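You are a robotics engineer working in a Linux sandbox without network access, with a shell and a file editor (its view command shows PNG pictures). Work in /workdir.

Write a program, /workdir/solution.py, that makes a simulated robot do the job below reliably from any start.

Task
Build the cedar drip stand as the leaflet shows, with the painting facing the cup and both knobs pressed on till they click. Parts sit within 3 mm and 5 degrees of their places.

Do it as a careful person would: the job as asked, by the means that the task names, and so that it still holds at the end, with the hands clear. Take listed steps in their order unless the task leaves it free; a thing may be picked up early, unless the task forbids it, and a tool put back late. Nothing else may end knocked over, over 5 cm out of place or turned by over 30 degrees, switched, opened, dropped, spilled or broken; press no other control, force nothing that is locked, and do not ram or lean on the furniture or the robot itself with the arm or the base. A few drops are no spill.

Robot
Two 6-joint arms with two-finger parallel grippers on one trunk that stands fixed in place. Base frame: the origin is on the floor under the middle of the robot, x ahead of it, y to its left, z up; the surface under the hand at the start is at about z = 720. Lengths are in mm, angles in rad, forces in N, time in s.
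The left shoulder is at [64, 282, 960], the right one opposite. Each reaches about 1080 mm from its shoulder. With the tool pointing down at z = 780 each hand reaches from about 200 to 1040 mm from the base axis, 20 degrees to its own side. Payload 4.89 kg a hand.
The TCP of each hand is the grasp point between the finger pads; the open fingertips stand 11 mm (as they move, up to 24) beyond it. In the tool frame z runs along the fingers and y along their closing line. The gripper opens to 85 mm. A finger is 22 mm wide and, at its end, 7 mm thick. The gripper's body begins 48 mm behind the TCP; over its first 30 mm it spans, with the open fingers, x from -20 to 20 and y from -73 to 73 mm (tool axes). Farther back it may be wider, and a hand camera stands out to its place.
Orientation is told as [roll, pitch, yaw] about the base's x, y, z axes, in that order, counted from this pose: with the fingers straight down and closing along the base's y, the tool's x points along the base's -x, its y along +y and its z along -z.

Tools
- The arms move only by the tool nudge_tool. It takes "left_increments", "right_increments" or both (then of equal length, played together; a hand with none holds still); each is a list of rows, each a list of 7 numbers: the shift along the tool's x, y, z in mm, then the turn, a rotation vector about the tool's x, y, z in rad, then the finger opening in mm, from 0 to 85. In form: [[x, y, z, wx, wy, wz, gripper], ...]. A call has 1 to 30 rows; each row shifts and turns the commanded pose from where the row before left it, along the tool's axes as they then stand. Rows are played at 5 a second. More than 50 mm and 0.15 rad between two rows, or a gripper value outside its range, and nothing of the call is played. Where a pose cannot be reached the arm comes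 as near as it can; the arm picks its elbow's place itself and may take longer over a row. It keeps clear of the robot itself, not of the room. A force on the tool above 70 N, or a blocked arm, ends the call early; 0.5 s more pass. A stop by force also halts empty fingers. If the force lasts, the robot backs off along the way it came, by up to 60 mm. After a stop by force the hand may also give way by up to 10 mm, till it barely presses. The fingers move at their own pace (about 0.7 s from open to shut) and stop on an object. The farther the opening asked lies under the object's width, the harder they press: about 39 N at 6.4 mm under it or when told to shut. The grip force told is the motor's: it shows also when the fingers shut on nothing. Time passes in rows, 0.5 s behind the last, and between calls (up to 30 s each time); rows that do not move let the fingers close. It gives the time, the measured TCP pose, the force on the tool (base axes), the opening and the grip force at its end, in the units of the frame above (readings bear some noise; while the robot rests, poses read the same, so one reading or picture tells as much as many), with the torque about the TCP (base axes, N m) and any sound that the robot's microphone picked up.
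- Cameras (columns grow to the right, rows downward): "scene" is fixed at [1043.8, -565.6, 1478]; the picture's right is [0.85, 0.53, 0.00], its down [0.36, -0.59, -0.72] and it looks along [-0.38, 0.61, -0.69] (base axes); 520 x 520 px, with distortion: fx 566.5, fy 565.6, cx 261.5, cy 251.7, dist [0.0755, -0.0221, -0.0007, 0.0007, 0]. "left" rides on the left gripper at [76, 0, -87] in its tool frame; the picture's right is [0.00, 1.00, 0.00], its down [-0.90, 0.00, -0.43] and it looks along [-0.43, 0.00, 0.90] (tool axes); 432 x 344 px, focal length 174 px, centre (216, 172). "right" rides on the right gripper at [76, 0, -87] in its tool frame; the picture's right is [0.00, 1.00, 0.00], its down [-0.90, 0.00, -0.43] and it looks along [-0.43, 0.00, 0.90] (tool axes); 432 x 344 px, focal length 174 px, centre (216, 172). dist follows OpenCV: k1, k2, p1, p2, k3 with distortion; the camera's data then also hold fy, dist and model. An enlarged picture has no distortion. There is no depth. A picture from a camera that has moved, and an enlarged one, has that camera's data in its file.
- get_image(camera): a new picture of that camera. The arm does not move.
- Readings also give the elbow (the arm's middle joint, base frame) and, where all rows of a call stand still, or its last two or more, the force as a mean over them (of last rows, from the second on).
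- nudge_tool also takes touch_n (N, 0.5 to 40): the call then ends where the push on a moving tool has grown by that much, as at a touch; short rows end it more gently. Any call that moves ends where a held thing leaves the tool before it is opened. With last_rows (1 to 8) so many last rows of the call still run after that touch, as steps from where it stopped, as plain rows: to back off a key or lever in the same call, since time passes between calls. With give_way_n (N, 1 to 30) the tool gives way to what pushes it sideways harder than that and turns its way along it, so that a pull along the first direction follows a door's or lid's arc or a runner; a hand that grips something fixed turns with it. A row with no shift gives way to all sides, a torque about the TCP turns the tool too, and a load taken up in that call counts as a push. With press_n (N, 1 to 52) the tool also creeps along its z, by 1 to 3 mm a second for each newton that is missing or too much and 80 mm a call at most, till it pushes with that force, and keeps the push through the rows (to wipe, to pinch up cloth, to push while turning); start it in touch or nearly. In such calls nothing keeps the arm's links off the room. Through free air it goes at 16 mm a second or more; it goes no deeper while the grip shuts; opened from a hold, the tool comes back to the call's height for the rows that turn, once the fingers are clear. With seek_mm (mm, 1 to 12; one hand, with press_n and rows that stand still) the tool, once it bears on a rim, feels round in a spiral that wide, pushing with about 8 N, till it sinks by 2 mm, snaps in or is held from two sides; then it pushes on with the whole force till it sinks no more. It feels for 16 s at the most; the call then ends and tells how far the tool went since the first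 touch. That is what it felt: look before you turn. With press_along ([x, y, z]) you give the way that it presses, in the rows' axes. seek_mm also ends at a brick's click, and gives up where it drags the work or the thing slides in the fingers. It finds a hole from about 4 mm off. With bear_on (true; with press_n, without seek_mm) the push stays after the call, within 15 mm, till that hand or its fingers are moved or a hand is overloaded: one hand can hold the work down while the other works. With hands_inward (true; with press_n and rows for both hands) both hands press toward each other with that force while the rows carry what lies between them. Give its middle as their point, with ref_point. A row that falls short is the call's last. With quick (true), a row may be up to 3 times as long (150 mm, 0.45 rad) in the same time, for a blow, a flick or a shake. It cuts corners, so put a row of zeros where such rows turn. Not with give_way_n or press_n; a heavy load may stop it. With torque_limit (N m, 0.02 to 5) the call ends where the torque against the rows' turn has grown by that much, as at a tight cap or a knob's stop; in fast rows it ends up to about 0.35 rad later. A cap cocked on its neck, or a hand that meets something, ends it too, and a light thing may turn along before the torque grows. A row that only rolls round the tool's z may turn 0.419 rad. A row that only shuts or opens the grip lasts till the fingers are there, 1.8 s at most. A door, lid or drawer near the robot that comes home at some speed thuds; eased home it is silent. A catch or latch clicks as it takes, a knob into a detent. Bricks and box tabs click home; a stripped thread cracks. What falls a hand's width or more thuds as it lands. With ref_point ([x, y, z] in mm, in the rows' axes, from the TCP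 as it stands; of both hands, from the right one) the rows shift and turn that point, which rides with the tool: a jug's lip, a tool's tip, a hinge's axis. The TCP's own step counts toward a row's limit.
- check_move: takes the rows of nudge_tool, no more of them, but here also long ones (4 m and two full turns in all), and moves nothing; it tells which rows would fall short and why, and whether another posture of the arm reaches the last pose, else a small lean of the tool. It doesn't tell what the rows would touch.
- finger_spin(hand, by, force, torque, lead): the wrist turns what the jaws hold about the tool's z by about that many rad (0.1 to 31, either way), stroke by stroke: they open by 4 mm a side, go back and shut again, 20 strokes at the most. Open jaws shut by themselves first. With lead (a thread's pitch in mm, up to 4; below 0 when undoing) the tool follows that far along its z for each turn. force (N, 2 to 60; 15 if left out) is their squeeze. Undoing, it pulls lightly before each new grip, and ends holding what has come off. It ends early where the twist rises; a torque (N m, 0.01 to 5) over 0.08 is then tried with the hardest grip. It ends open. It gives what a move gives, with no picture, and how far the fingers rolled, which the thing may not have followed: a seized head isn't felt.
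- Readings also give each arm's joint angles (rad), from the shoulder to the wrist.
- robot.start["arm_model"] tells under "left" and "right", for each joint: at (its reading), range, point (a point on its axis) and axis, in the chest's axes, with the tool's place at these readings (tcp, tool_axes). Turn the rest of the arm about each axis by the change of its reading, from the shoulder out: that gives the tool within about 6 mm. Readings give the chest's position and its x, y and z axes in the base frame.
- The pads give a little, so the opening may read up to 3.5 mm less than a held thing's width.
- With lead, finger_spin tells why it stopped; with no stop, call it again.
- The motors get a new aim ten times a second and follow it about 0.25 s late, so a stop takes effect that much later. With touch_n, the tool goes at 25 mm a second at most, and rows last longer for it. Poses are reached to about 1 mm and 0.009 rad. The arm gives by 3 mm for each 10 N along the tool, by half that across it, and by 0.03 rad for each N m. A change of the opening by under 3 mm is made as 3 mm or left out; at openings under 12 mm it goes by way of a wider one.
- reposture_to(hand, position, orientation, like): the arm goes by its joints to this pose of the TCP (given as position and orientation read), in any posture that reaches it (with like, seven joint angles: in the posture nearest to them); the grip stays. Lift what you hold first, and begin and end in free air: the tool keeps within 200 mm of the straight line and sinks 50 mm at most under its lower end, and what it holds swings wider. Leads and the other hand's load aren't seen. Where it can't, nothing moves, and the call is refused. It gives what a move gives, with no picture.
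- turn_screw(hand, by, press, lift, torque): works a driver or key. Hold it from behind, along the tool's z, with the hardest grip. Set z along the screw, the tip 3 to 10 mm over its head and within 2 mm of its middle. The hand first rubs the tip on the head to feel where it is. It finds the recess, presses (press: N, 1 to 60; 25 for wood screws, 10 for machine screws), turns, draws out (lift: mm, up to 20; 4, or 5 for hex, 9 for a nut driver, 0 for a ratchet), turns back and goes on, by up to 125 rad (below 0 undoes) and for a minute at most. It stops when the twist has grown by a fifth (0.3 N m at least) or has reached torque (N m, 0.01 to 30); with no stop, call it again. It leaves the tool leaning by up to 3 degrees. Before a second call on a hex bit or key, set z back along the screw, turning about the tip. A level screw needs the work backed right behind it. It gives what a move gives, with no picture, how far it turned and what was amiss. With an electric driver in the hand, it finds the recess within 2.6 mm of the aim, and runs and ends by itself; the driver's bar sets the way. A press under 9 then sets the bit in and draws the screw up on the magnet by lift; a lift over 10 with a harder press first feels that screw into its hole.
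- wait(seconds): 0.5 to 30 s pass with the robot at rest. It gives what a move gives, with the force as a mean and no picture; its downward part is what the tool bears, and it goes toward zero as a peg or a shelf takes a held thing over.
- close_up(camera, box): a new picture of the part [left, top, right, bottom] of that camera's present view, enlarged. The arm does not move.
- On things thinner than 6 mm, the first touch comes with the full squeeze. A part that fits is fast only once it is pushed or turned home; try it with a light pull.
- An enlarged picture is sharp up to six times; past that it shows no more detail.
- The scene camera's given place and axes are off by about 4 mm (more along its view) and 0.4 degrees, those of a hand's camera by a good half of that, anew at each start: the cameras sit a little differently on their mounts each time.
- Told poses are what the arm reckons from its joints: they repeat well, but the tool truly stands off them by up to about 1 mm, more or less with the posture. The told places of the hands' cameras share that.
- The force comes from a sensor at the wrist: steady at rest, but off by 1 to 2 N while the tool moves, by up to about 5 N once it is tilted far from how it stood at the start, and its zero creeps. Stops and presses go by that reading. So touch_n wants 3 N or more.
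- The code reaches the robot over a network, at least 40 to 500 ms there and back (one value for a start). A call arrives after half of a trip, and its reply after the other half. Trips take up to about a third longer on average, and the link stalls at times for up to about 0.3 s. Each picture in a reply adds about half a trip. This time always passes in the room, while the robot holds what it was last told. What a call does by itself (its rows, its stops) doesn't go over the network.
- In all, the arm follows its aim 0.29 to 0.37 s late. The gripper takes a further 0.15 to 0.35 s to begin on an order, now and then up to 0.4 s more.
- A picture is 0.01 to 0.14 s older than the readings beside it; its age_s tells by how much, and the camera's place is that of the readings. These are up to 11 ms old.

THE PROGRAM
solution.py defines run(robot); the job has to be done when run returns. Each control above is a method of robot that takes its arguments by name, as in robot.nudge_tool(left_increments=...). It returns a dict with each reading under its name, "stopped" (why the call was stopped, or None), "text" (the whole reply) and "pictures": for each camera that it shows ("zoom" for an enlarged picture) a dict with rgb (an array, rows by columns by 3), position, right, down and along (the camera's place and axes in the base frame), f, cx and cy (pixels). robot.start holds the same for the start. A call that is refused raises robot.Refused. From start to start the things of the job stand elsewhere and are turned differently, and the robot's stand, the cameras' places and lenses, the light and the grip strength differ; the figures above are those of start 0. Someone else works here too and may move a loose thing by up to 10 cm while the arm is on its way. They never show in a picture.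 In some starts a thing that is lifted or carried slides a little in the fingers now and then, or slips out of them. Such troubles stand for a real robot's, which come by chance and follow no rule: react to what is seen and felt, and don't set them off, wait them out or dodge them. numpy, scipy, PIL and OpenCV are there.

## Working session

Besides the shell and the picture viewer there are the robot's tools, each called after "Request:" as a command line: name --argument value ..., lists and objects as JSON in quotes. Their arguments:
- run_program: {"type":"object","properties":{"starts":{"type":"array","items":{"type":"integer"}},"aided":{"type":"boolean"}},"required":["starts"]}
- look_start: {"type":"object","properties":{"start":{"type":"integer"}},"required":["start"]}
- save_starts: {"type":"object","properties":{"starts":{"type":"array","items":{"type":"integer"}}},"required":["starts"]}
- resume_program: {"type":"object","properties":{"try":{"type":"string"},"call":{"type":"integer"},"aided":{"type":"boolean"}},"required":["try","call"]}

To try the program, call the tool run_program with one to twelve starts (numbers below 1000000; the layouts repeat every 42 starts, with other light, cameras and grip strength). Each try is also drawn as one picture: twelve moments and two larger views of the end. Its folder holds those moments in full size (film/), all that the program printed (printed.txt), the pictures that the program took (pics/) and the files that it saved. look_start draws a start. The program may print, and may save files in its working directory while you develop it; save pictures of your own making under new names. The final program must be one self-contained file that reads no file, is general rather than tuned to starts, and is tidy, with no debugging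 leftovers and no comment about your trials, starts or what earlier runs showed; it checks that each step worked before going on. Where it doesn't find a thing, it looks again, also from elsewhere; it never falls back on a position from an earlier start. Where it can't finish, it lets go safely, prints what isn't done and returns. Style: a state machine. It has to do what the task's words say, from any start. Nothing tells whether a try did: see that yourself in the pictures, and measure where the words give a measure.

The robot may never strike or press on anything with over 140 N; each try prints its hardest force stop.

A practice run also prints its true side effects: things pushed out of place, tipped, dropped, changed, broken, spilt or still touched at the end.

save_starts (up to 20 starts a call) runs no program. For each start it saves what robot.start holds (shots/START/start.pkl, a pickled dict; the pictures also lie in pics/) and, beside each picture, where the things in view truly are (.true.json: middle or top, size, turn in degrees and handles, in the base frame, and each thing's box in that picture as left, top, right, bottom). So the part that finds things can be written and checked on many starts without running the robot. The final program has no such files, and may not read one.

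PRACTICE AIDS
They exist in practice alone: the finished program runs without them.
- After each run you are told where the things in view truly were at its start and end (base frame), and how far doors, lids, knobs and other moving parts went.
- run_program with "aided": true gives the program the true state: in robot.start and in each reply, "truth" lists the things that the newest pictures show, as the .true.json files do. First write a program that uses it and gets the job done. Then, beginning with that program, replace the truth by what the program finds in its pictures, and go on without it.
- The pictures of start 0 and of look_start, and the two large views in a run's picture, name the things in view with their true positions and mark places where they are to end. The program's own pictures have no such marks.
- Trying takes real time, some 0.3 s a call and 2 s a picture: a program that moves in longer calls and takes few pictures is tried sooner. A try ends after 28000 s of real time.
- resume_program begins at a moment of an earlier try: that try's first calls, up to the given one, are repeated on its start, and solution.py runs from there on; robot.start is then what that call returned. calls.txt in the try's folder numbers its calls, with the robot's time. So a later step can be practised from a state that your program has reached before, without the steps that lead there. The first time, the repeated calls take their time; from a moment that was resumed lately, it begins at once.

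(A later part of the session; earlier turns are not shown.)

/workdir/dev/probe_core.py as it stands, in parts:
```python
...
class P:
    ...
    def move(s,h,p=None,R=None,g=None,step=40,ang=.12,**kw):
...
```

View /workdir/pics/m.png

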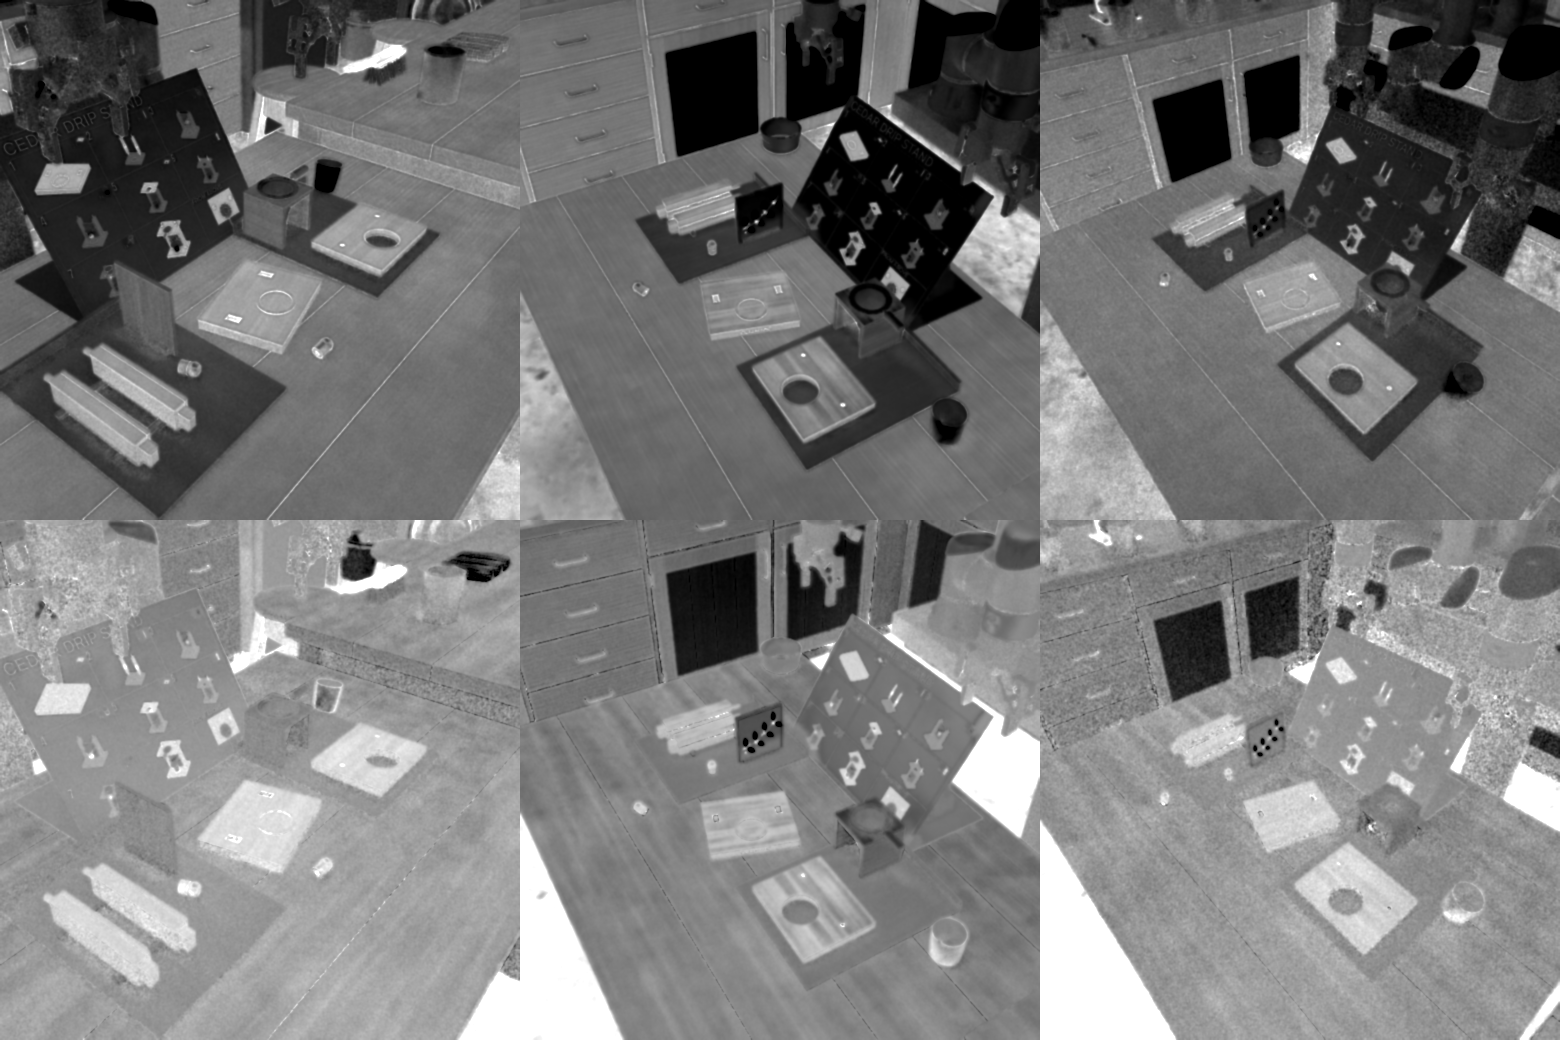

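```bash
cd /workdir; mkdir -p src; cat > src/10_geometry.py <<'E'
"""Builds the cedar drip stand: base, posts, panel, cup, top board, knobs, sock.

Every part is found by fitting its shape to the edges in the pictures. Grasps and
paths are picked with a model of the arms and of what stands on the table. A state
machine takes the leaflet's steps in order and checks each one before the next.
Poses are 4x4 matrices in the robot's base frame; lengths are in mm.
"""
import itertools

import cv2
import numpy as np
from scipy import ndimage
from scipy.spatial.transform import Rotation

EX, EY, EZ = np.eye(3)
DOWN = np.diag([-1.0, 1.0, -1.0])
HANDS = ("left", "right")
rad = np.radians


class Setback(Exception):
    """A step did not go as it should; the state machine decides what follows."""


# ---------------------------------------------------------------- poses

def vec(*values):
    return np.array(values, float)


def unit(v):
    return v / np.maximum(np.linalg.norm(v, axis=-1, keepdims=True), 1e-9)


def turn(rotvec):
    return cv2.Rodrigues(np.asarray(rotvec, float))[0]


def turn_of(R):
    return Rotation.from_matrix(R).as_rotvec()


def about(axis, degrees):
    return turn(axis * rad(degrees))


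def pose(R=None, p=(0, 0, 0)):
    T = np.eye(4)
    if R is not None:
        T[:3, :3] = R
    T[:3, 3] = p
    return T


def at(x, y, z, yaw=0.0):
    return pose(about(EZ, yaw), (x, y, z))


def inv(T):
    return pose(T[:3, :3].T, -T[:3, :3].T @ T[:3, 3])


def apply(T, points):
    return np.asarray(points, float) @ T[:3, :3].T + T[:3, 3]


def shifted(T, by):
    return pose(T[:3, :3], T[:3, 3] + by)


def raised(T, height):
    return shifted(T, EZ * height)


def backed(T, distance):
    return shifted(T, -T[:3, 2] * distance)


def frame(z, y):
    """The rotation with this z axis whose y axis is nearest to the given one."""
    z = unit(np.asarray(z, float))
    x = unit(np.cross(y, z))
    return np.column_stack([x, np.cross(z, x), z])


def blend(A, B, share):
    R = A[:3, :3] @ turn(share * turn_of(A[:3, :3].T @ B[:3, :3]))
    return pose(R, A[:3, 3] + share * (B[:3, 3] - A[:3, 3]))


def gap(A, B):
    """Distance in mm and angle in degrees between two poses."""
    angle = np.linalg.norm(turn_of(A[:3, :3].T @ B[:3, :3]))
    return np.linalg.norm(A[:3, 3] - B[:3, 3]), np.degrees(angle)


def yaw_of(T):
    return np.degrees(np.arctan2(T[1, 0], T[0, 0]))


def tilt_of(T):
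    return np.degrees(np.arccos(np.clip(T[2, 2], -1, 1)))


def wrap(degrees):
    return (degrees + 180.0) % 360.0 - 180.0


class Solids:
    """Boxes with rounded edges; a cylinder is a box that is rounded all round."""

    def __init__(self, poses=(), halves=(), radii=()):
        self.poses = np.array(poses, float).reshape(-1, 4, 4)
        self.halves = np.array(halves, float).reshape(-1, 3)
        self.radii = np.array(radii, float).reshape(-1)

    @staticmethod
    def box(x, y, z, T=np.eye(4), radius=0.0):
        low, high = np.array([x, y, z], float).T
        return Solids([T @ pose(p=(low + high) / 2)], [abs(high - low) / 2], [radius])

    @staticmethod
    def cylinder(radius, z, T=np.eye(4)):
        return Solids.box((-radius, radius), (-radius, radius), z, T, radius)

    def __add__(self, other):
        return Solids(np.concatenate([self.poses, other.poses]),
                      np.concatenate([self.halves, other.halves]),
                      np.concatenate([self.radii, other.radii]))

    def placed(self, T):
        return Solids(T @ self.poses, self.halves, self.radii)

    def local(self, points):
        offsets = np.einsum("bi,bij->bj", self.poses[:, :3, 3], self.poses[:, :3, :3])
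        return points @ self.poses[:, :3, :3] - offsets[:, None]

    def distance(self, points):
        """Signed distance from each point to the nearest solid."""
        if not len(self.radii):
            return np.full(len(points), 1e3)
        d = abs(self.local(points)) - self.halves[:, None]
        r = self.radii[:, None]
        u, v, w = d[..., 0] + r, d[..., 1] + r, d[..., 2]
        side = np.hypot(np.maximum(u, 0), np.maximum(v, 0)) + np.minimum(np.maximum(u, v), 0) - r
        outside = np.hypot(np.maximum(side, 0), np.maximum(w, 0))
        return (outside + np.minimum(np.maximum(side, w), 0)).min(0)

    def hide(self, eye, points, grow=0.0):
        """Which of the points the solids hide from the eye."""
        if not len(self.radii) or not len(points):
            return np.zeros(len(points), bool)
        start = self.local(eye[None])
        way = self.local(points) - start
        way[abs(way) < 1e-6] = 1e-6
        half = np.maximum(self.halves + grow, 0.05)[:, None]
        a, b = (-half - start) / way, (half - start) / way
        enter, leave = np.minimum(a, b).max(2), np.maximum(a, b).min(2)
        round_ = self.radii > 0
        if round_.any():
            s, w = start[round_, :, :2], way[round_, :, :2]
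            ww, sw = (w * w).sum(2), (s * w).sum(2)
            room = sw * sw - ww * ((s * s).sum(2) - half[round_, :, 0] ** 2)
            root = np.sqrt(np.maximum(room, 0))
            enter[round_] = np.maximum(enter[round_], (-sw - root) / ww)
            leave[round_] = np.minimum(leave[round_], (-sw + root) / ww)
        return ((enter < leave) & (enter < 1) & (leave > 0)).any(0)


def balls(solids, size):
    """Balls (x, y, z, radius) of about this radius that line the solids."""
    found = []
    for T, half, radius in zip(solids.poses, solids.halves, solids.radii):
        r = min(size, half.min())
        ticks = [np.linspace(r - h, h - r, int(np.ceil(2 * (h - r) / (1.6 * size))) + 1) for h in half]
        grid = np.array(list(itertools.product(*ticks)))
        grid = grid[(abs(grid) > half - r - 1e-6).any(1)]
        if radius:
            spread = np.maximum(np.hypot(grid[:, 0], grid[:, 1]), 1e-6)
            grid[:, :2] *= (abs(grid[:, :2]).max(1) / spread)[:, None]
        found.append(np.column_stack([apply(T, grid), np.full(len(grid), r)]))
    return np.concatenate(found)


def moved_balls(T, B):
    return np.column_stack([apply(T, B[:, :3]), B[:, 3]])
E
cat > src/20_shapes.py <<'E'


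# ---------------------------------------------------------------- shapes

class Shape:
    """A thing's edges, for the pictures, and its solids, for occlusion and clearance.

    An edge sample holds a point, its tangent, the normal of the face that it borders
    and the direction from the edge into that face.
    """

    def __init__(self, material, step):
        self.material, self.step = material, step
        self.samples = np.zeros((0, 4, 3))
        self.lathes = []
        self.solids = Solids()
        self.screens = Solids()

    def add(self, points, tangents, normals, inwards):
        parts = np.broadcast_arrays(points, tangents, normals, inwards)
        self.samples = np.concatenate([self.samples, np.stack(parts, 1)])

    def line(self, a, b, normal, inward, step=None):
        a, b = np.asarray(a, float), np.asarray(b, float)
        n = max(2, int(np.linalg.norm(b - a) / (step or self.step)))
        self.add(a + np.outer((np.arange(n) + 0.7) / (n + 0.4), b - a), unit(b - a), normal, inward)

    def face(self, corners, normal, hole=False, step=None, skip=()):
        corners = np.asarray(corners, float)
        for i, (a, b) in enumerate(zip(corners, np.roll(corners, -1, 0))):
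            inward = unit(np.cross(normal, b - a))
            if (inward @ (corners.mean(0) - a) < 0) != hole:
                inward = -inward
            if i not in skip:
                self.line(a, b, normal, inward, step)

    def rectangle(self, x, y, z, normal=EZ, **options):
        corners = [(x[0], y[0], z), (x[1], y[0], z), (x[1], y[1], z), (x[0], y[1], z)]
        self.face(corners, normal, **options)

    def block(self, x, y, z, bevel=0.0, step=None, without=(), solid=True):
        """A box; `without` names faces to leave out, as (axis, side)."""
        spans = np.array([x, y, z], float) + vec(bevel, -bevel)
        for axis, side in itertools.product(range(3), range(2)):
            if (axis, side) not in without:
                corners = np.full((4, 3), spans[axis, side])
                corners[:, (axis + 1) % 3] = spans[(axis + 1) % 3, [0, 1, 1, 0]]
                corners[:, (axis + 2) % 3] = spans[(axis + 2) % 3, [0, 0, 1, 1]]
                self.face(corners, np.eye(3)[axis] * (2 * side - 1), step=step)
        if solid:
            self.solid(Solids.box(x, y, z))

    def circle(self, radius, z, normal, inward, T=np.eye(4), step=None):
        """A circle about T's z axis; normal and inward are given as (radial, axial)."""
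        n = max(12, int(2 * np.pi * radius / (step or self.step)))
        angles = np.arange(n) * 2 * np.pi / n
        out = np.column_stack([np.cos(angles), np.sin(angles), np.zeros(n)]) @ T[:3, :3].T
        axis = T[:3, 2]
        self.add(T[:3, 3] + radius * out + z * axis, np.cross(axis, out),
                 unit(normal[0] * out + normal[1] * axis), unit(inward[0] * out + inward[1] * axis))

    def lathe(self, profile, T=np.eye(4), step=None):
        """A turned surface, from (radius, z) points that run upward; it shows its contour."""
        profile = np.asarray(profile, float)
        rows = []
        for a, b in zip(profile, profile[1:]):
            n = max(1, int(round(np.linalg.norm(b - a) / (step or self.step))))
            along = unit(b - a)
            rows += [[*(a + (b - a) * (i + 0.5) / n), along[1], -along[0]] for i in range(n)]
        self.lathes.append((T, np.array(rows)))

    def solid(self, solids, screen=True):
        self.solids += solids
        if screen:
            self.screens += solids

    def contours(self, eye):
        found = []
        for T, rows in self.lathes:
            e = apply(inv(T), eye)
            r, z, nr, nz = rows.T
            cosine = (nr * r + nz * (z - e[2])) / (nr * np.hypot(e[0], e[1]) + 1e-9)
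            keep = abs(cosine) < 0.98
            for side in (1, -1):
                angle = np.arctan2(e[1], e[0]) + side * np.arccos(cosine[keep])
                out = np.column_stack([np.cos(angle), np.sin(angle), 0 * angle])
                points = out * r[keep, None] + np.outer(z[keep], EZ)
                normals = out * nr[keep, None] + np.outer(nz[keep], EZ)
                sight = unit(e - points)
                rest = np.stack([np.cross(sight, normals), sight, -normals], 1) @ T[:3, :3].T
                found.append(np.concatenate([apply(T, points)[:, None], rest], 1))
        return found

    def outline(self, eye):
        """The edge samples that can be seen from the eye, given in the shape's own frame."""
        samples = np.concatenate([self.samples] + self.contours(eye))
        samples = samples[(unit(eye - samples[:, 0]) * samples[:, 2]).sum(1) > 0.07]
        return samples[~self.screens.hide(eye, samples[:, 0] + 0.3 * samples[:, 3], -0.8)]


POST_X, POST_Y, CUP_Y = 62.0, 20.0, -24.0
BASE_HEIGHT, RING_HEIGHT, RING_RADIUS = 20.0, 4.0, 31.5
POST_LENGTH, TENON_LENGTH, PIN_LENGTH = 165.0, 16.0, 24.0
TOP_THICKNESS, SOCK_HOLE_RADIUS = 14.0, 33.0
PANEL_HEIGHT, CUP_HEIGHT, KNOB_HEIGHT, SOCK_DEPTH = 120.0, 58.0, 32.0, 78.0


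def make_base():
    """Origin in the middle of the top face; the mortises lie toward +y, the back."""
    s = Shape("cedar", 4.0)
    s.block((-85, 85), (-70, 70), (-BASE_HEIGHT, 0), without=[(2, 0)])
    for x in (-POST_X, POST_X):
        s.rectangle((x - 8, x + 8), (POST_Y - 12.5, POST_Y + 12.5), 0, hole=True, step=1.5)
    ring = at(0, CUP_Y, 0)
    s.circle(RING_RADIUS, RING_HEIGHT, (0, 1), (-1, 0), ring)
    s.circle(RING_RADIUS - 5, RING_HEIGHT, (0, 1), (1, 0), ring)
    s.solid(Solids.cylinder(RING_RADIUS, (0, RING_HEIGHT), ring), screen=False)
    return s


def make_post():
    """Origin in the middle of the lower shoulder, z up to the pin, the groove toward +x."""
    s = Shape("cedar", 4.0)
    s.block((-12, 6), (-20, 20), (0, POST_LENGTH), bevel=0.4, without=[(0, 1)])
    s.block((6, 12), (-20, -4), (0, POST_LENGTH), bevel=0.4, without=[(0, 0)])
    s.block((6, 12), (4, 20), (0, POST_LENGTH), bevel=0.4, without=[(0, 0)])
    s.block((-7.5, 7.5), (-12, 12), (1.5 - TENON_LENGTH, 0), step=1.5, without=[(2, 1), (2, 0)], solid=False)
    s.rectangle((-6, 6), (-10.5, 10.5), -TENON_LENGTH, -EZ, step=1.5)
    s.solid(Solids.box((-7.5, 7.5), (-12, 12), (-TENON_LENGTH, 0)))
    tip = POST_LENGTH + PIN_LENGTH
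    s.lathe([(5, POST_LENGTH), (5, tip - 1.5)], step=1.2)
    s.circle(3.5, tip, (0, 1), (-1, 0), step=1.5)
    s.circle(5, tip - 1.5, (1, 1), (-1, 1), step=1.5)
    s.solid(Solids.cylinder(5, (POST_LENGTH, tip)))
    return s


def make_panel():
    """Origin in the middle of the lower edge; the painting faces -y."""
    s = Shape("pale", 3.0)
    s.block((-55, 55), (-3, 3), (0, PANEL_HEIGHT))
    return s


def make_cup():
    """Origin in the middle of the foot."""
    s = Shape("blue", 2.0)
    s.lathe([(24.5, 1), (27.5, CUP_HEIGHT - 2)])
    s.circle(27.8, CUP_HEIGHT - 1, (0.5, 1), (-1, 0))
    s.circle(24.5, 0.3, (1, -0.05), (0, 1))
    s.solid(Solids.cylinder(26.5, (0, CUP_HEIGHT / 2)) + Solids.cylinder(28, (CUP_HEIGHT / 2, CUP_HEIGHT)), screen=False)
    return s


def make_top():
    """Origin in the middle of the underside; the pin holes lie toward +y."""
    s = Shape("cedar", 4.0)
    s.block((-85, 85), (-70, 70), (0, TOP_THICKNESS), solid=False)
    for z, up in ((0, -1), (TOP_THICKNESS, 1)):
        s.circle(SOCK_HOLE_RADIUS, z, (0, up), (1, 0), at(0, CUP_Y, 0), 3.0)
        for x in (-POST_X, POST_X):
            s.circle(5.5, z, (0, up), (1, 0), at(x, POST_Y, 0), 1.0)
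    z, r = (0, TOP_THICKNESS), SOCK_HOLE_RADIUS
    s.solid(Solids.box((-85, -r), (-70, 70), z) + Solids.box((r, 85), (-70, 70), z)
            + Solids.box((-r, r), (CUP_Y + r, 70), z) + Solids.box((-r, r), (-70, CUP_Y - r), z))
    return s


def make_knob():
    """Origin in the mouth of the bore, z toward the ball."""
    s = Shape("dark", 1.0)
    s.lathe([(11.5, 0), (11.5, 14)])
    angles = rad(np.arange(-20, 90, 5.0))
    s.lathe(np.column_stack([12.5 * np.cos(angles), 19.5 + 12.5 * np.sin(angles)]))
    s.circle(11.5, 0, (1, 0), (0, 1))
    s.circle(11.5, 0, (0, -1), (-1, 0))
    s.solid(Solids.cylinder(12.5, (0, KNOB_HEIGHT)), screen=False)
    s.screens += Solids.cylinder(11.5, (0, 24))
    return s


HANDLE = pose(frame(-EY, EZ), (0, 0, 7))


def make_sock():
    """Origin under the middle of the ring, the handle toward -y."""
    s = Shape("pale", 2.0)
    s.circle(39, 5, (0, 1), (-1, 0))
    s.lathe([(7, 52), (7, 85)], HANDLE, 1.0)
    s.solid(Solids.cylinder(39, (0, 6)) + Solids.cylinder(7, (46, 87), HANDLE)
            + Solids.cylinder(30, (-30, 0)) + Solids.cylinder(22, (-SOCK_DEPTH, -30)), screen=False)
    return s


BASE, POST, PANEL, CUP = make_base(), make_post(), make_panel(), make_cup()
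TOP, KNOB, SOCK = make_top(), make_knob(), make_sock()
E
cat > src/30_vision.py <<'E'


# ---------------------------------------------------------------- pictures

def ramp(x, low, high):
    return np.clip((x - low) / (high - low), 0, 1)


class View:
    """One undistorted picture with its camera's pose and what hides things from it."""

    def __init__(self, picture, correction=np.eye(4)):
        axes = frame(picture["along"], picture["down"])
        self.told = pose(axes, picture["position"])
        self.T = self.told @ correction
        self.f, self.centre = picture["f"], vec(picture["cx"], picture["cy"])
        self.rgb = np.asarray(picture["rgb"], np.float32)
        self.size = vec(self.rgb.shape[1], self.rgb.shape[0])
        self.screens = Solids()
        smooth = cv2.GaussianBlur(self.rgb, (0, 0), 0.8)
        r, g, b = np.log(smooth + 6).transpose(2, 0, 1)
        self.light = smooth.mean(2)
        self.warmth, self.yellow = r - g, g - b
        self.redness = self.warmth - 0.8 * self.yellow
        self.masks = {}

    @property
    def eye(self):
        return self.T[:3, 3]

    def project(self, points):
        """Pixels and depths of points."""
        local = apply(inv(self.T), points)
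        depth = np.maximum(local[..., 2], 1.0)
        return self.centre - 0.5 + self.f * local[..., :2] / depth[..., None], depth

    def rays(self, pixels):
        flat = (np.asarray(pixels, float) + 0.5 - self.centre) / self.f
        return unit(np.concatenate([flat, np.ones_like(flat[..., :1])], -1)) @ self.T[:3, :3].T

    def on_level(self, pixels, z):
        rays = self.rays(pixels)
        return self.eye + rays * ((z - self.eye[2]) / np.minimum(rays[..., 2:], -1e-3))

    def shows(self, points, margin=4, grow=2.0):
        pixels, depth = self.project(points)
        inside = ((pixels > margin) & (pixels < self.size - 1 - margin)).all(1) & (depth > 30)
        inside[inside] = ~self.screens.hide(self.eye, points[inside], grow)
        return inside

    def material(self, name):
        """How much each pixel looks like the material, from 0 to 1."""
        if name not in self.masks:
            if name == "cedar":
                mask = ramp(self.redness, 0.07, 0.17) * ramp(self.warmth, 0.3, 0.42)
            elif name == "dark":
                mask = ramp(self.redness, 0.03, 0.13) * ramp(self.light, 125, 85)
            elif name == "blue":
                mask = ramp(self.warmth + self.yellow, 0.25, -0.1)
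            elif name == "pale":
                mask = ramp(self.redness, 0.13, 0.05) * ramp(self.warmth, 0.55, 0.42) * ramp(self.light, 30, 55)
            elif name == "black":
                mask = ramp(self.warmth + self.yellow, 0.75, 0.55)
            else:
                mask = np.ones_like(self.light)
            self.masks[name] = mask.astype(np.float32)
        return self.masks[name]


def sample(image, pixels):
    """The image's values at an array of pixels with two leading axes."""
    pixels = pixels.astype(np.float32)
    return cv2.remap(image, pixels[..., 0], pixels[..., 1], cv2.INTER_LINEAR, borderMode=cv2.BORDER_REPLICATE)


class Traces:
    """A view's edge strength along the normals of a shape's edges, around one pose."""

    def __init__(self, shape, T, view, reach, pivot, screens):
        samples = shape.outline(apply(inv(T), view.eye))
        points = apply(T, samples[:, 0])
        keep = view.shows(points) & ~screens.hide(view.eye, points, -0.8)
        self.samples, points = samples[keep], points[keep]
        self.count = len(points)
        if self.count < 4:
            self.count = 0
            return
        tangents, inwards = (self.samples[:, k] @ T[:3, :3].T for k in (1, 3))
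        pixels, depth = view.project(points)
        along = unit(view.project(points + 0.1 * tangents)[0] - pixels)
        across = along[:, ::-1] * vec(1, -1)
        into = view.project(points + 0.1 * inwards)[0] - pixels
        across *= np.where((across * into).sum(1) < 0, -1, 1)[:, None]
        self.pixels, self.across, self.scale = pixels, across, view.f / depth
        pull = np.column_stack([across, -((pixels + 0.5 - view.centre) * across).sum(1) / view.f])
        pull = pull @ inv(view.T)[:3, :3] @ T[:3, :3] * self.scale[:, None]
        self.slopes = np.hstack([pull, np.cross(self.samples[:, 0] - pivot, pull)])
        self.half = int(np.clip(reach * np.median(self.scale), 3, 60)) + 4
        steps = np.arange(-self.half, self.half + 1.0)
        grid = pixels[:, None] + across[:, None] * steps[:, None]
        layers = np.dstack([view.light, view.redness, view.warmth, view.material(shape.material)])
        trace = sum(sample(layers, grid + k * along[:, None]) for k in (-1.5, 0, 1.5)) / 3
        change = np.gradient(trace[..., :3], axis=1)
        change[..., 0] /= ndimage.uniform_filter1d(trace[..., 0], 9, axis=1) + 15
        self.strength = np.sqrt(change ** 2 @ vec(1.0, 1.2, 0.5))
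        inside = np.maximum(np.roll(trace[..., 3], -2, 1), np.roll(trace[..., 3], -3, 1))
        peak = (self.strength >= np.roll(self.strength, 1, 1)) & (self.strength > np.roll(self.strength, -1, 1))
        peak[:, :2] = peak[:, -3:] = False
        self.peaks = peak * ramp(self.strength, 0.008, 0.035) * (0.15 + 0.85 * inside)
        self.peaks *= 0.7 + 0.3 * ramp(self.strength, 0.03, 0.12)
        before, after = np.roll(self.strength, 1, 1), np.roll(self.strength, -1, 1)
        bend = np.minimum(before + after - 2 * self.strength, -1e-6)
        self.places = steps + np.clip(0.5 * (before - after) / bend, -0.5, 0.5)

    def support(self, moves, width):
        """For each small move of the shape, how much edge lies under its samples."""
        steps = np.arange(-self.half, self.half + 1.0)
        field = np.zeros_like(self.peaks)
        spread = max(width * np.median(self.scale), 0.8)
        for k in range(-int(2 * spread), int(2 * spread) + 1):
            near = abs(steps - k) <= self.half
            field = np.maximum(field, np.roll(self.peaks, k, 1) * near * np.exp(-0.5 * (k / spread) ** 2))
        index = np.clip(np.rint(moves @ self.slopes.T).astype(int) + self.half, 0, 2 * self.half)
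        return field[np.arange(self.count), index].sum(1)

    def match(self, move, width):
        """For each sample the offset of its likeliest edge, in pixels, and a weight."""
        spread = np.maximum(width * self.scale, 0.9)[:, None]
        miss = (self.places - (self.slopes @ move)[:, None]) / spread
        weights = self.peaks / (1 + miss ** 2) ** 2
        best = np.arange(self.count), weights.argmax(1)
        return self.places[best], weights[best]


class Fit:
    """A fitted pose, with the share and the number of edge samples that agree."""

    def __init__(self, T, share=0.0, count=0):
        self.T, self.share, self.count = T, share, count

    def good(self, share=0.5, count=25):
        return self.share >= share and self.count >= count


def nudged(T, move, pivot):
    R = turn(move[3:])
    return T @ pose(R, move[:3] + pivot - R @ pivot)


def fit(shape, T, views, shift, angle, screens=Solids(), pivot=None, tries=1200):
    """Fit the shape's pose to the views, starting from T.

    `shift` (mm) and `angle` (degrees) tell how far off T may be along and about the
    shape's own axes; a 3x3 `shift` or `angle` gives other axes as its columns.
    """
    centres = shape.solids.poses[:, :3, 3]
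    pivot = centres[0] if pivot is None else np.asarray(pivot, float)
    basis = np.zeros((6, 6))
    for k, spread in ((0, shift), (3, rad(angle))):
        basis[k:k + 3, k:k + 3] = spread if np.ndim(spread) == 2 else np.eye(3) * spread
    extent = np.linalg.norm(shape.samples[:, 0] - pivot, axis=1).max()
    reach = 1.3 * np.hypot(np.linalg.norm(basis[:3], axis=0).max(),
                           extent * np.linalg.norm(basis[3:], axis=0).max())
    random = np.random.default_rng(1)
    state, result = np.zeros(6), Fit(T)
    for stage, width in enumerate((max(reach / 6, 0.5), max(reach / 14, 0.35), 0.3, 0.2)):
        now = nudged(T, basis @ state, pivot)
        traces = [Traces(shape, now, v, max(reach / 3 ** stage, 1.5), pivot, screens) for v in views]
        traces = [t for t in traces if t.count]
        if not traces:
            return Fit(T)
        step = np.zeros(6)
        if stage < 2 and tries:
            for scatter in (0.55 / 3 ** stage, 0.2 / 3 ** stage):
                steps = step + random.normal(size=(tries, 6)) * scatter * random.uniform(0.2, 1.2, (tries, 1))
                steps[0] = step
                score = sum(t.support(steps @ basis.T, width) for t in traces)
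                step = steps[np.argmax(score * (1 - 0.02 * ((state + steps) ** 2).sum(1)))]
        for _ in range(8):
            A, b = np.eye(6) * 4.0, -4.0 * state
            for t in traces:
                offsets, weights = t.match(basis @ step, width)
                J = t.slopes @ basis
                weights = weights / (1.0 + (0.5 * t.scale) ** 2)
                A, b = A + J.T @ (J * weights[:, None]), b + J.T @ (weights * offsets)
            step = np.linalg.solve(A, b)
        state = state + step
        agreement = np.concatenate([t.match(basis @ step, 0.6)[1] for t in traces])
        result = Fit(nudged(T, basis @ state, pivot), np.minimum(agreement / 0.5, 1).mean(), len(agreement))
    return result
E
cat > build.sh <<'E'
#!/bin/bash
cd /workdir; cat src/*.py > dev/lib.py
E
chmod +x build.sh; ./build.sh
cat > dev/util.py <<'E'
import pickle,numpy as np,cv2,glob,json
from lib import *
np.set_printoptions(suppress=True,precision=2,linewidth=180)
def load(f): return View(pickle.load(open(f,'rb'))['pic'])
def overlay(view,items,k=2,screens=None):
    im=cv2.resize(np.clip(view.rgb,0,255).astype(np.uint8),None,fx=k,fy=k,interpolation=cv2.INTER_CUBIC)
    for shape,T in items:
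        s=shape.outline(apply(inv(T),view.eye)); P=apply(T,s[:,0]); P=P[view.shows(P)]
        if screens is not None: P=P[~screens.hide(view.eye,P,-.8)]
        for u in view.project(P)[0]:
            c=((u+.5)*k-.5); cv2.circle(im,(int(c[0]*16),int(c[1]*16)),14,(0,255,255),-1,cv2.LINE_AA,4)
    return im
def sheet(ims,n,out='/workdir/pics/m.png'):
    h=max(i.shape[0] for i in ims);w=max(i.shape[1] for i in ims)
    W=np.zeros((h*((len(ims)+n-1)//n),w*n,3),np.uint8)
    for i,im in enumerate(ims): W[h*(i//n):h*(i//n)+im.shape[0],w*(i%n):w*(i%n)+im.shape[1]]=im
    cv2.imwrite(out,W[...,::-1])
def show(T): return f'{T[:3,3]} yaw {yaw_of(T):.2f} z {T[:3,2]*100}'
def residuals(shape,T,view,reach=2):
    t=Traces(shape,T,view,reach,np.zeros(3),Solids())
    o,w=t.match(np.zeros(6),.8); d=o/t.scale
    groups={}
    for s,dd,ww in zip(t.samples,d,w):
        if ww<.1: continue
        p,tn=s[0],s[1]
        if abs(abs(tn).max()-1)<1e-6: key=('L',)+tuple(np.round(np.where(abs(tn)>.5,999,p),1))+tuple(np.round(s[3],1)+0)
        else: key=('C',round(p[2],1),round(float(s[3][2]),1),int(np.sign(np.cross(s[1],s[3])[2])),int(np.sign(p[0]))*(abs(p[0])>45))
        groups.setdefault(key,[]).append(dd)
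    for k,v in groups.items():
        if len(v)>3: print('    ',' '.join(str(x) for x in k).replace('999.0','*'),len(v),f'inward {np.median(v):.2f} sd {np.std(v):.2f}')
E
cat > dev/dims.py <<'E'
from util import *
import time
R='../runs/004_start0/'
ims=[]
def go(name,shape,T,res=True):
    v=load(R+name+'.pkl'); t=time.time()
    f=fit(shape,T,[v],6,1.5); f=fit(shape,f.T,[v],4,1,tries=0); print(name,show(f.T),round(f.share,2),f.count,round(time.time()-t,2))
    if res: residuals(shape,f.T,v)
    ims.append(overlay(v,[(shape,f.T)])); return f.T
go('b1',BASE,at(661,38,740,7))
go('b2',TOP,at(755,280,740,90))
post=pose(frame(-EX,EZ*-1),(695+102.5-16,-292,756)); print(post[:3,0])
go('a1',POST,post)
go('a5',POST,post)
sheet(ims,2)
E
cd dev; python3 dims.py
```

```text
b1 [665.57  38.49 736.24] yaw 6.37 z [ -0.16  -0.24 100.  ] 0.84 348 0.05
     L * -70.0 0.0 0.0 1.0 0.0 42 inward -0.01 sd 0.07
     L 85.0 * 0.0 -1.0 0.0 0.0 35 inward -0.08 sd 0.03
     L * 70.0 0.0 0.0 -1.0 0.0 42 inward 0.04 sd 0.05
     L -85.0 * 0.0 1.0 0.0 0.0 35 inward -0.07 sd 0.02
     L * 7.5 0.0 0.0 -1.0 0.0 20 inward -0.14 sd 0.09
     L -54.0 * 0.0 1.0 0.0 0.0 16 inward -0.59 sd 0.07
     L * 32.5 0.0 0.0 1.0 0.0 20 inward -0.10 sd 0.06
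     L -70.0 * 0.0 -1.0 0.0 0.0 16 inward -0.64 sd 0.03
     L 70.0 * 0.0 1.0 0.0 0.0 16 inward -0.67 sd 0.04
     L 54.0 * 0.0 -1.0 0.0 0.0 16 inward -0.59 sd 0.06
     C 4.0 0.0 1 0 47 inward 0.55 sd 0.07
     C 4.0 0.0 -1 0 40 inward -0.11 sd 0.13
b2 [753.76 280.24 739.86] yaw 90.00 z [  0.13  -0.43 100.  ] 0.9 291 0.04
     L * -70.0 14.0 0.0 1.0 0.0 42 inward -0.02 sd 0.06
     L 85.0 * 14.0 -1.0 0.0 0.0 32 inward -0.02 sd 0.19
     L * 70.0 14.0 0.0 -1.0 0.0 42 inward -0.01 sd 0.05
     L -85.0 * 14.0 1.0 0.0 0.0 31 inward -0.00 sd 0.18
     C 14.0 0.0 -1 0 61 inward -0.13 sd 0.24
     C 14.0 0.0 -1 -1 32 inward -0.41 sd 0.08
     C 14.0 0.0 -1 1 32 inward -0.42 sd 0.08
[0. 1. 0.]
a1 [ 781.49 -291.22  755.76] yaw 89.78 z [-100.      0.38    0.14] 0.57 480 0.06
     L -11.6 -19.6 * 1.0 0.0 0.0 39 inward 0.02 sd 0.19
     L 5.6 -19.6 * -1.0 0.0 0.0 39 inward 0.62 sd 0.08
     L * -19.6 0.4 0.0 0.0 1.0 6 inward -0.50 sd 0.45
     L 11.6 * 0.4 0.0 0.0 1.0 6 inward -0.22 sd 0.13
     L 11.6 -4.4 * 0.0 -1.0 0.0 7 inward 1.03 sd 0.82
     L 11.6 -19.6 * 0.0 1.0 0.0 37 inward -0.00 sd 0.07
     L 6.4 -19.6 * 1.0 0.0 0.0 39 inward 0.17 sd 0.10
     L 11.6 -19.6 * -1.0 0.0 0.0 39 inward 0.00 sd 0.22
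     L 11.6 19.6 * 0.0 -1.0 0.0 40 inward 0.01 sd 0.30
     L 11.6 4.4 * -1.0 0.0 0.0 24 inward -1.07 sd 0.37
     L 7.5 * -14.5 0.0 0.0 1.0 16 inward 0.14 sd 0.17
     L 7.5 -12.0 * 0.0 1.0 0.0 6 inward -0.60 sd 0.31
     L -7.5 -12.0 * 1.0 0.0 0.0 8 inward 0.22 sd 0.12
     L 7.5 -12.0 * -1.0 0.0 0.0 7 inward 0.60 sd 0.47
a5 [ 782.31 -289.48  757.78] yaw 90.04 z [-100.     -0.07   -0.04] 0.81 369 0.04
     L -11.6 * 0.4 0.0 0.0 1.0 5 inward -0.05 sd 0.25
     L -11.6 19.6 * 0.0 -1.0 0.0 40 inward -0.02 sd 0.09
     L -11.6 -19.6 * 0.0 1.0 0.0 40 inward 0.03 sd 0.04
     L -11.6 -19.6 * 1.0 0.0 0.0 40 inward -0.03 sd 0.04
     L 5.6 -19.6 * -1.0 0.0 0.0 40 inward -0.64 sd 0.47
     L 6.4 -19.6 * 1.0 0.0 0.0 40 inward 0.14 sd 0.03
     L 11.6 -19.6 * -1.0 0.0 0.0 40 inward 0.09 sd 0.08
     L -7.5 * -14.5 0.0 0.0 1.0 16 inward 0.00 sd 0.11
     L -7.5 12.0 * 0.0 -1.0 0.0 8 inward 0.36 sd 0.02
     L -7.5 -12.0 * 0.0 1.0 0.0 8 inward 0.00 sd 0.04
     L -7.5 -12.0 * 1.0 0.0 0.0 8 inward -0.00 sd 0.04
     L 7.5 -12.0 * -1.0 0.0 0.0 7 inward 0.59 sd 0.05
     L * -12.0 -14.5 0.0 0.0 1.0 10 inward -0.06 sd 0.24
```

View /workdir/pics/m.png

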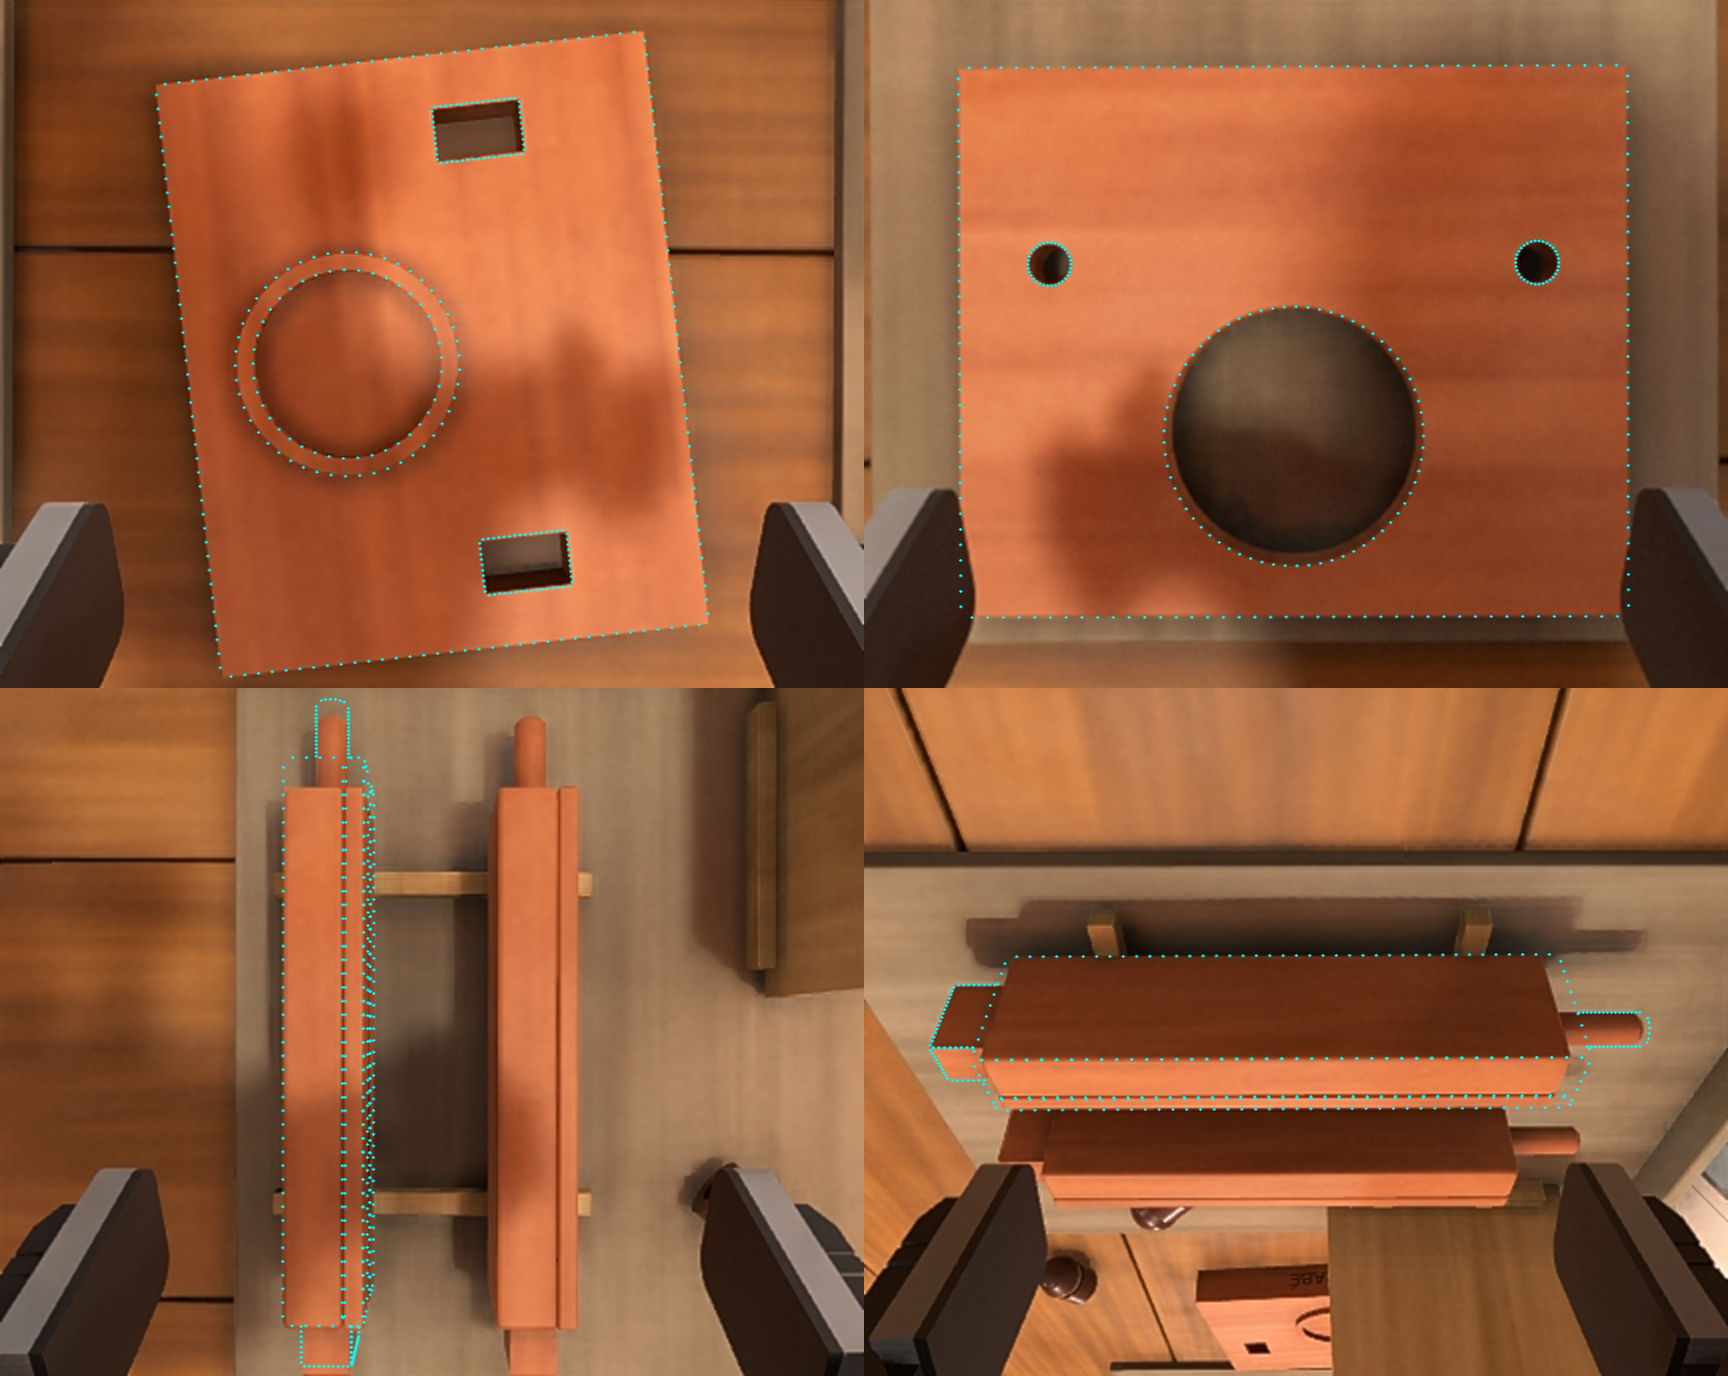

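```bash
cd /workdir; python3 - <<'E'
import re
p='src/20_shapes.py'; s=open(p).read()
s=s.replace('165.0, 16.0, 24.0','156.0, 19.0, 30.0').replace('20.0, 4.0, 31.5','20.0, 4.0, 31.0').replace('RING_RADIUS - 5','RING_RADIUS - 4.4')
s=s.replace('(x - 8, x + 8), (POST_Y - 12.5, POST_Y + 12.5)','(x - 7.4, x + 7.4), (POST_Y - 12.4, POST_Y + 12.4)').replace('7.5','7').replace('27,','27.5,').replace('(-6, 6), (-10.5, 10.5)','(-5.5, 5.5), (-10.5, 10.5)').replace('s.circle(5.5','s.circle(5.1')
open(p,'w').write(s)
E
./build.sh; cat > dev/dims.py <<'E'
from util import *
R='../runs/004_start0/'
ims=[]
def go(names,shape,T,res=(),sh=6,an=1.5,pic=None):
    vs=[load(R+n+'.pkl') for n in names]
    f=fit(shape,T,vs,sh,an); f=fit(shape,f.T,vs,sh*.6,an*.6,tries=0); print(names,show(f.T),round(f.share,2),f.count)
    for n,v in zip(names,vs):
        if n in res: print(' ',n); residuals(shape,f.T,v,3)
        if pic is None or n in pic: ims.append(overlay(v,[(shape,f.T)],k=1.5))
    return f.T
if __name__=='__main__':
  post=pose(frame(-EX,EZ*-1),(695+102.5-19,-292,756))
  go(['a5','a6','a7'],POST,post,res=['a6','a7'],pic=['a6','a7'])
  go(['a8','a9'],POST,shifted(post,[0,63,0]),pic=['a9'])
  go(['a4'],POST,shifted(post,[4,0,-3]),sh=3,an=.3)
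  go(['b4'],CUP,at(499,476,720),sh=1,an=.3)
  go(['b3','b5'],SOCK,at(594,241,818,180),sh=2,an=.5)
  go(['b7'],PANEL,at(625,-140,728,180),sh=4,an=.5)
  go(['a8'],KNOB,pose(frame(about(EZ,-129-90)@EX+.07*EZ,EZ),vec(755,-152,740))@at(0,0,-16),sh=5,an=10)
  sheet(ims,3)
E
cd dev; python3 dims.py
```

```text
['a5', 'a6', 'a7'] [ 779.15 -290.17  758.13] yaw 90.16 z [-100.     -0.29    0.29] 0.88 621
  a6
     L -11.6 * 0.4 0.0 0.0 1.0 8 inward -0.84 sd 0.14
     L -11.6 19.6 * 0.0 -1.0 0.0 10 inward 0.16 sd 0.05
     L -11.6 -19.6 * 0.0 1.0 0.0 11 inward 0.41 sd 0.04
     L -11.6 -19.6 * 1.0 0.0 0.0 11 inward -0.41 sd 0.04
     L 5.6 -19.6 * -1.0 0.0 0.0 10 inward -0.32 sd 0.03
     L * -19.6 0.4 0.0 0.0 1.0 6 inward 0.04 sd 0.42
     L 6.4 -19.6 * 1.0 0.0 0.0 10 inward -0.17 sd 0.03
     L 11.6 -19.6 * -1.0 0.0 0.0 10 inward 0.24 sd 0.02
     L -7.0 * -17.5 0.0 0.0 1.0 16 inward -0.24 sd 0.12
     L -7.0 12.0 * 0.0 -1.0 0.0 10 inward -0.03 sd 0.02
     L -7.0 -12.0 * 0.0 1.0 0.0 10 inward -0.01 sd 0.02
     L -7.0 -12.0 * 1.0 0.0 0.0 10 inward 0.01 sd 0.02
     L 7.0 -12.0 * -1.0 0.0 0.0 8 inward 0.19 sd 0.02
     L * -12.0 -17.5 0.0 0.0 1.0 9 inward 0.08 sd 0.12
  a7
     L -11.6 19.6 * 0.0 -1.0 0.0 7 inward 0.20 sd 0.10
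     L -11.6 * 155.6 0.0 0.0 -1.0 9 inward -0.10 sd 0.17
     L -11.6 -19.6 * 0.0 1.0 0.0 9 inward 0.25 sd 0.30
     L -11.6 -19.6 * 1.0 0.0 0.0 9 inward -0.25 sd 0.30
     L * -19.6 155.6 0.0 0.0 -1.0 6 inward -0.04 sd 0.07
     L 5.6 -19.6 * -1.0 0.0 0.0 8 inward -0.13 sd 0.03
     L 6.4 -19.6 * 1.0 0.0 0.0 8 inward -0.33 sd 0.03
     L 11.6 -19.6 * -1.0 0.0 0.0 8 inward 0.44 sd 0.04
['a8', 'a9'] [ 780.23 -231.92  756.61] yaw 89.76 z [-100.      0.41   -0.16] 0.68 749
['a4'] [ 781.71 -291.5   754.75] yaw 90.00 z [-100.     -0.      0.02] 0.84 237
['b4'] [499.06 476.11 720.03] yaw -0.00 z [  0.01   0.01 100.  ] 0.35 87
['b3', 'b5'] [594.57 239.78 818.36] yaw 179.98 z [ -0.03   0.03 100.  ] 0.22 376
['b7'] [ 625.38 -140.38  723.05] yaw 179.99 z [ -0.09   0.15 100.  ] 0.79 228
['a8'] [ 764.84 -160.39  733.99] yaw -127.21 z [-78.81  59.79  14.62] 0.51 83
```

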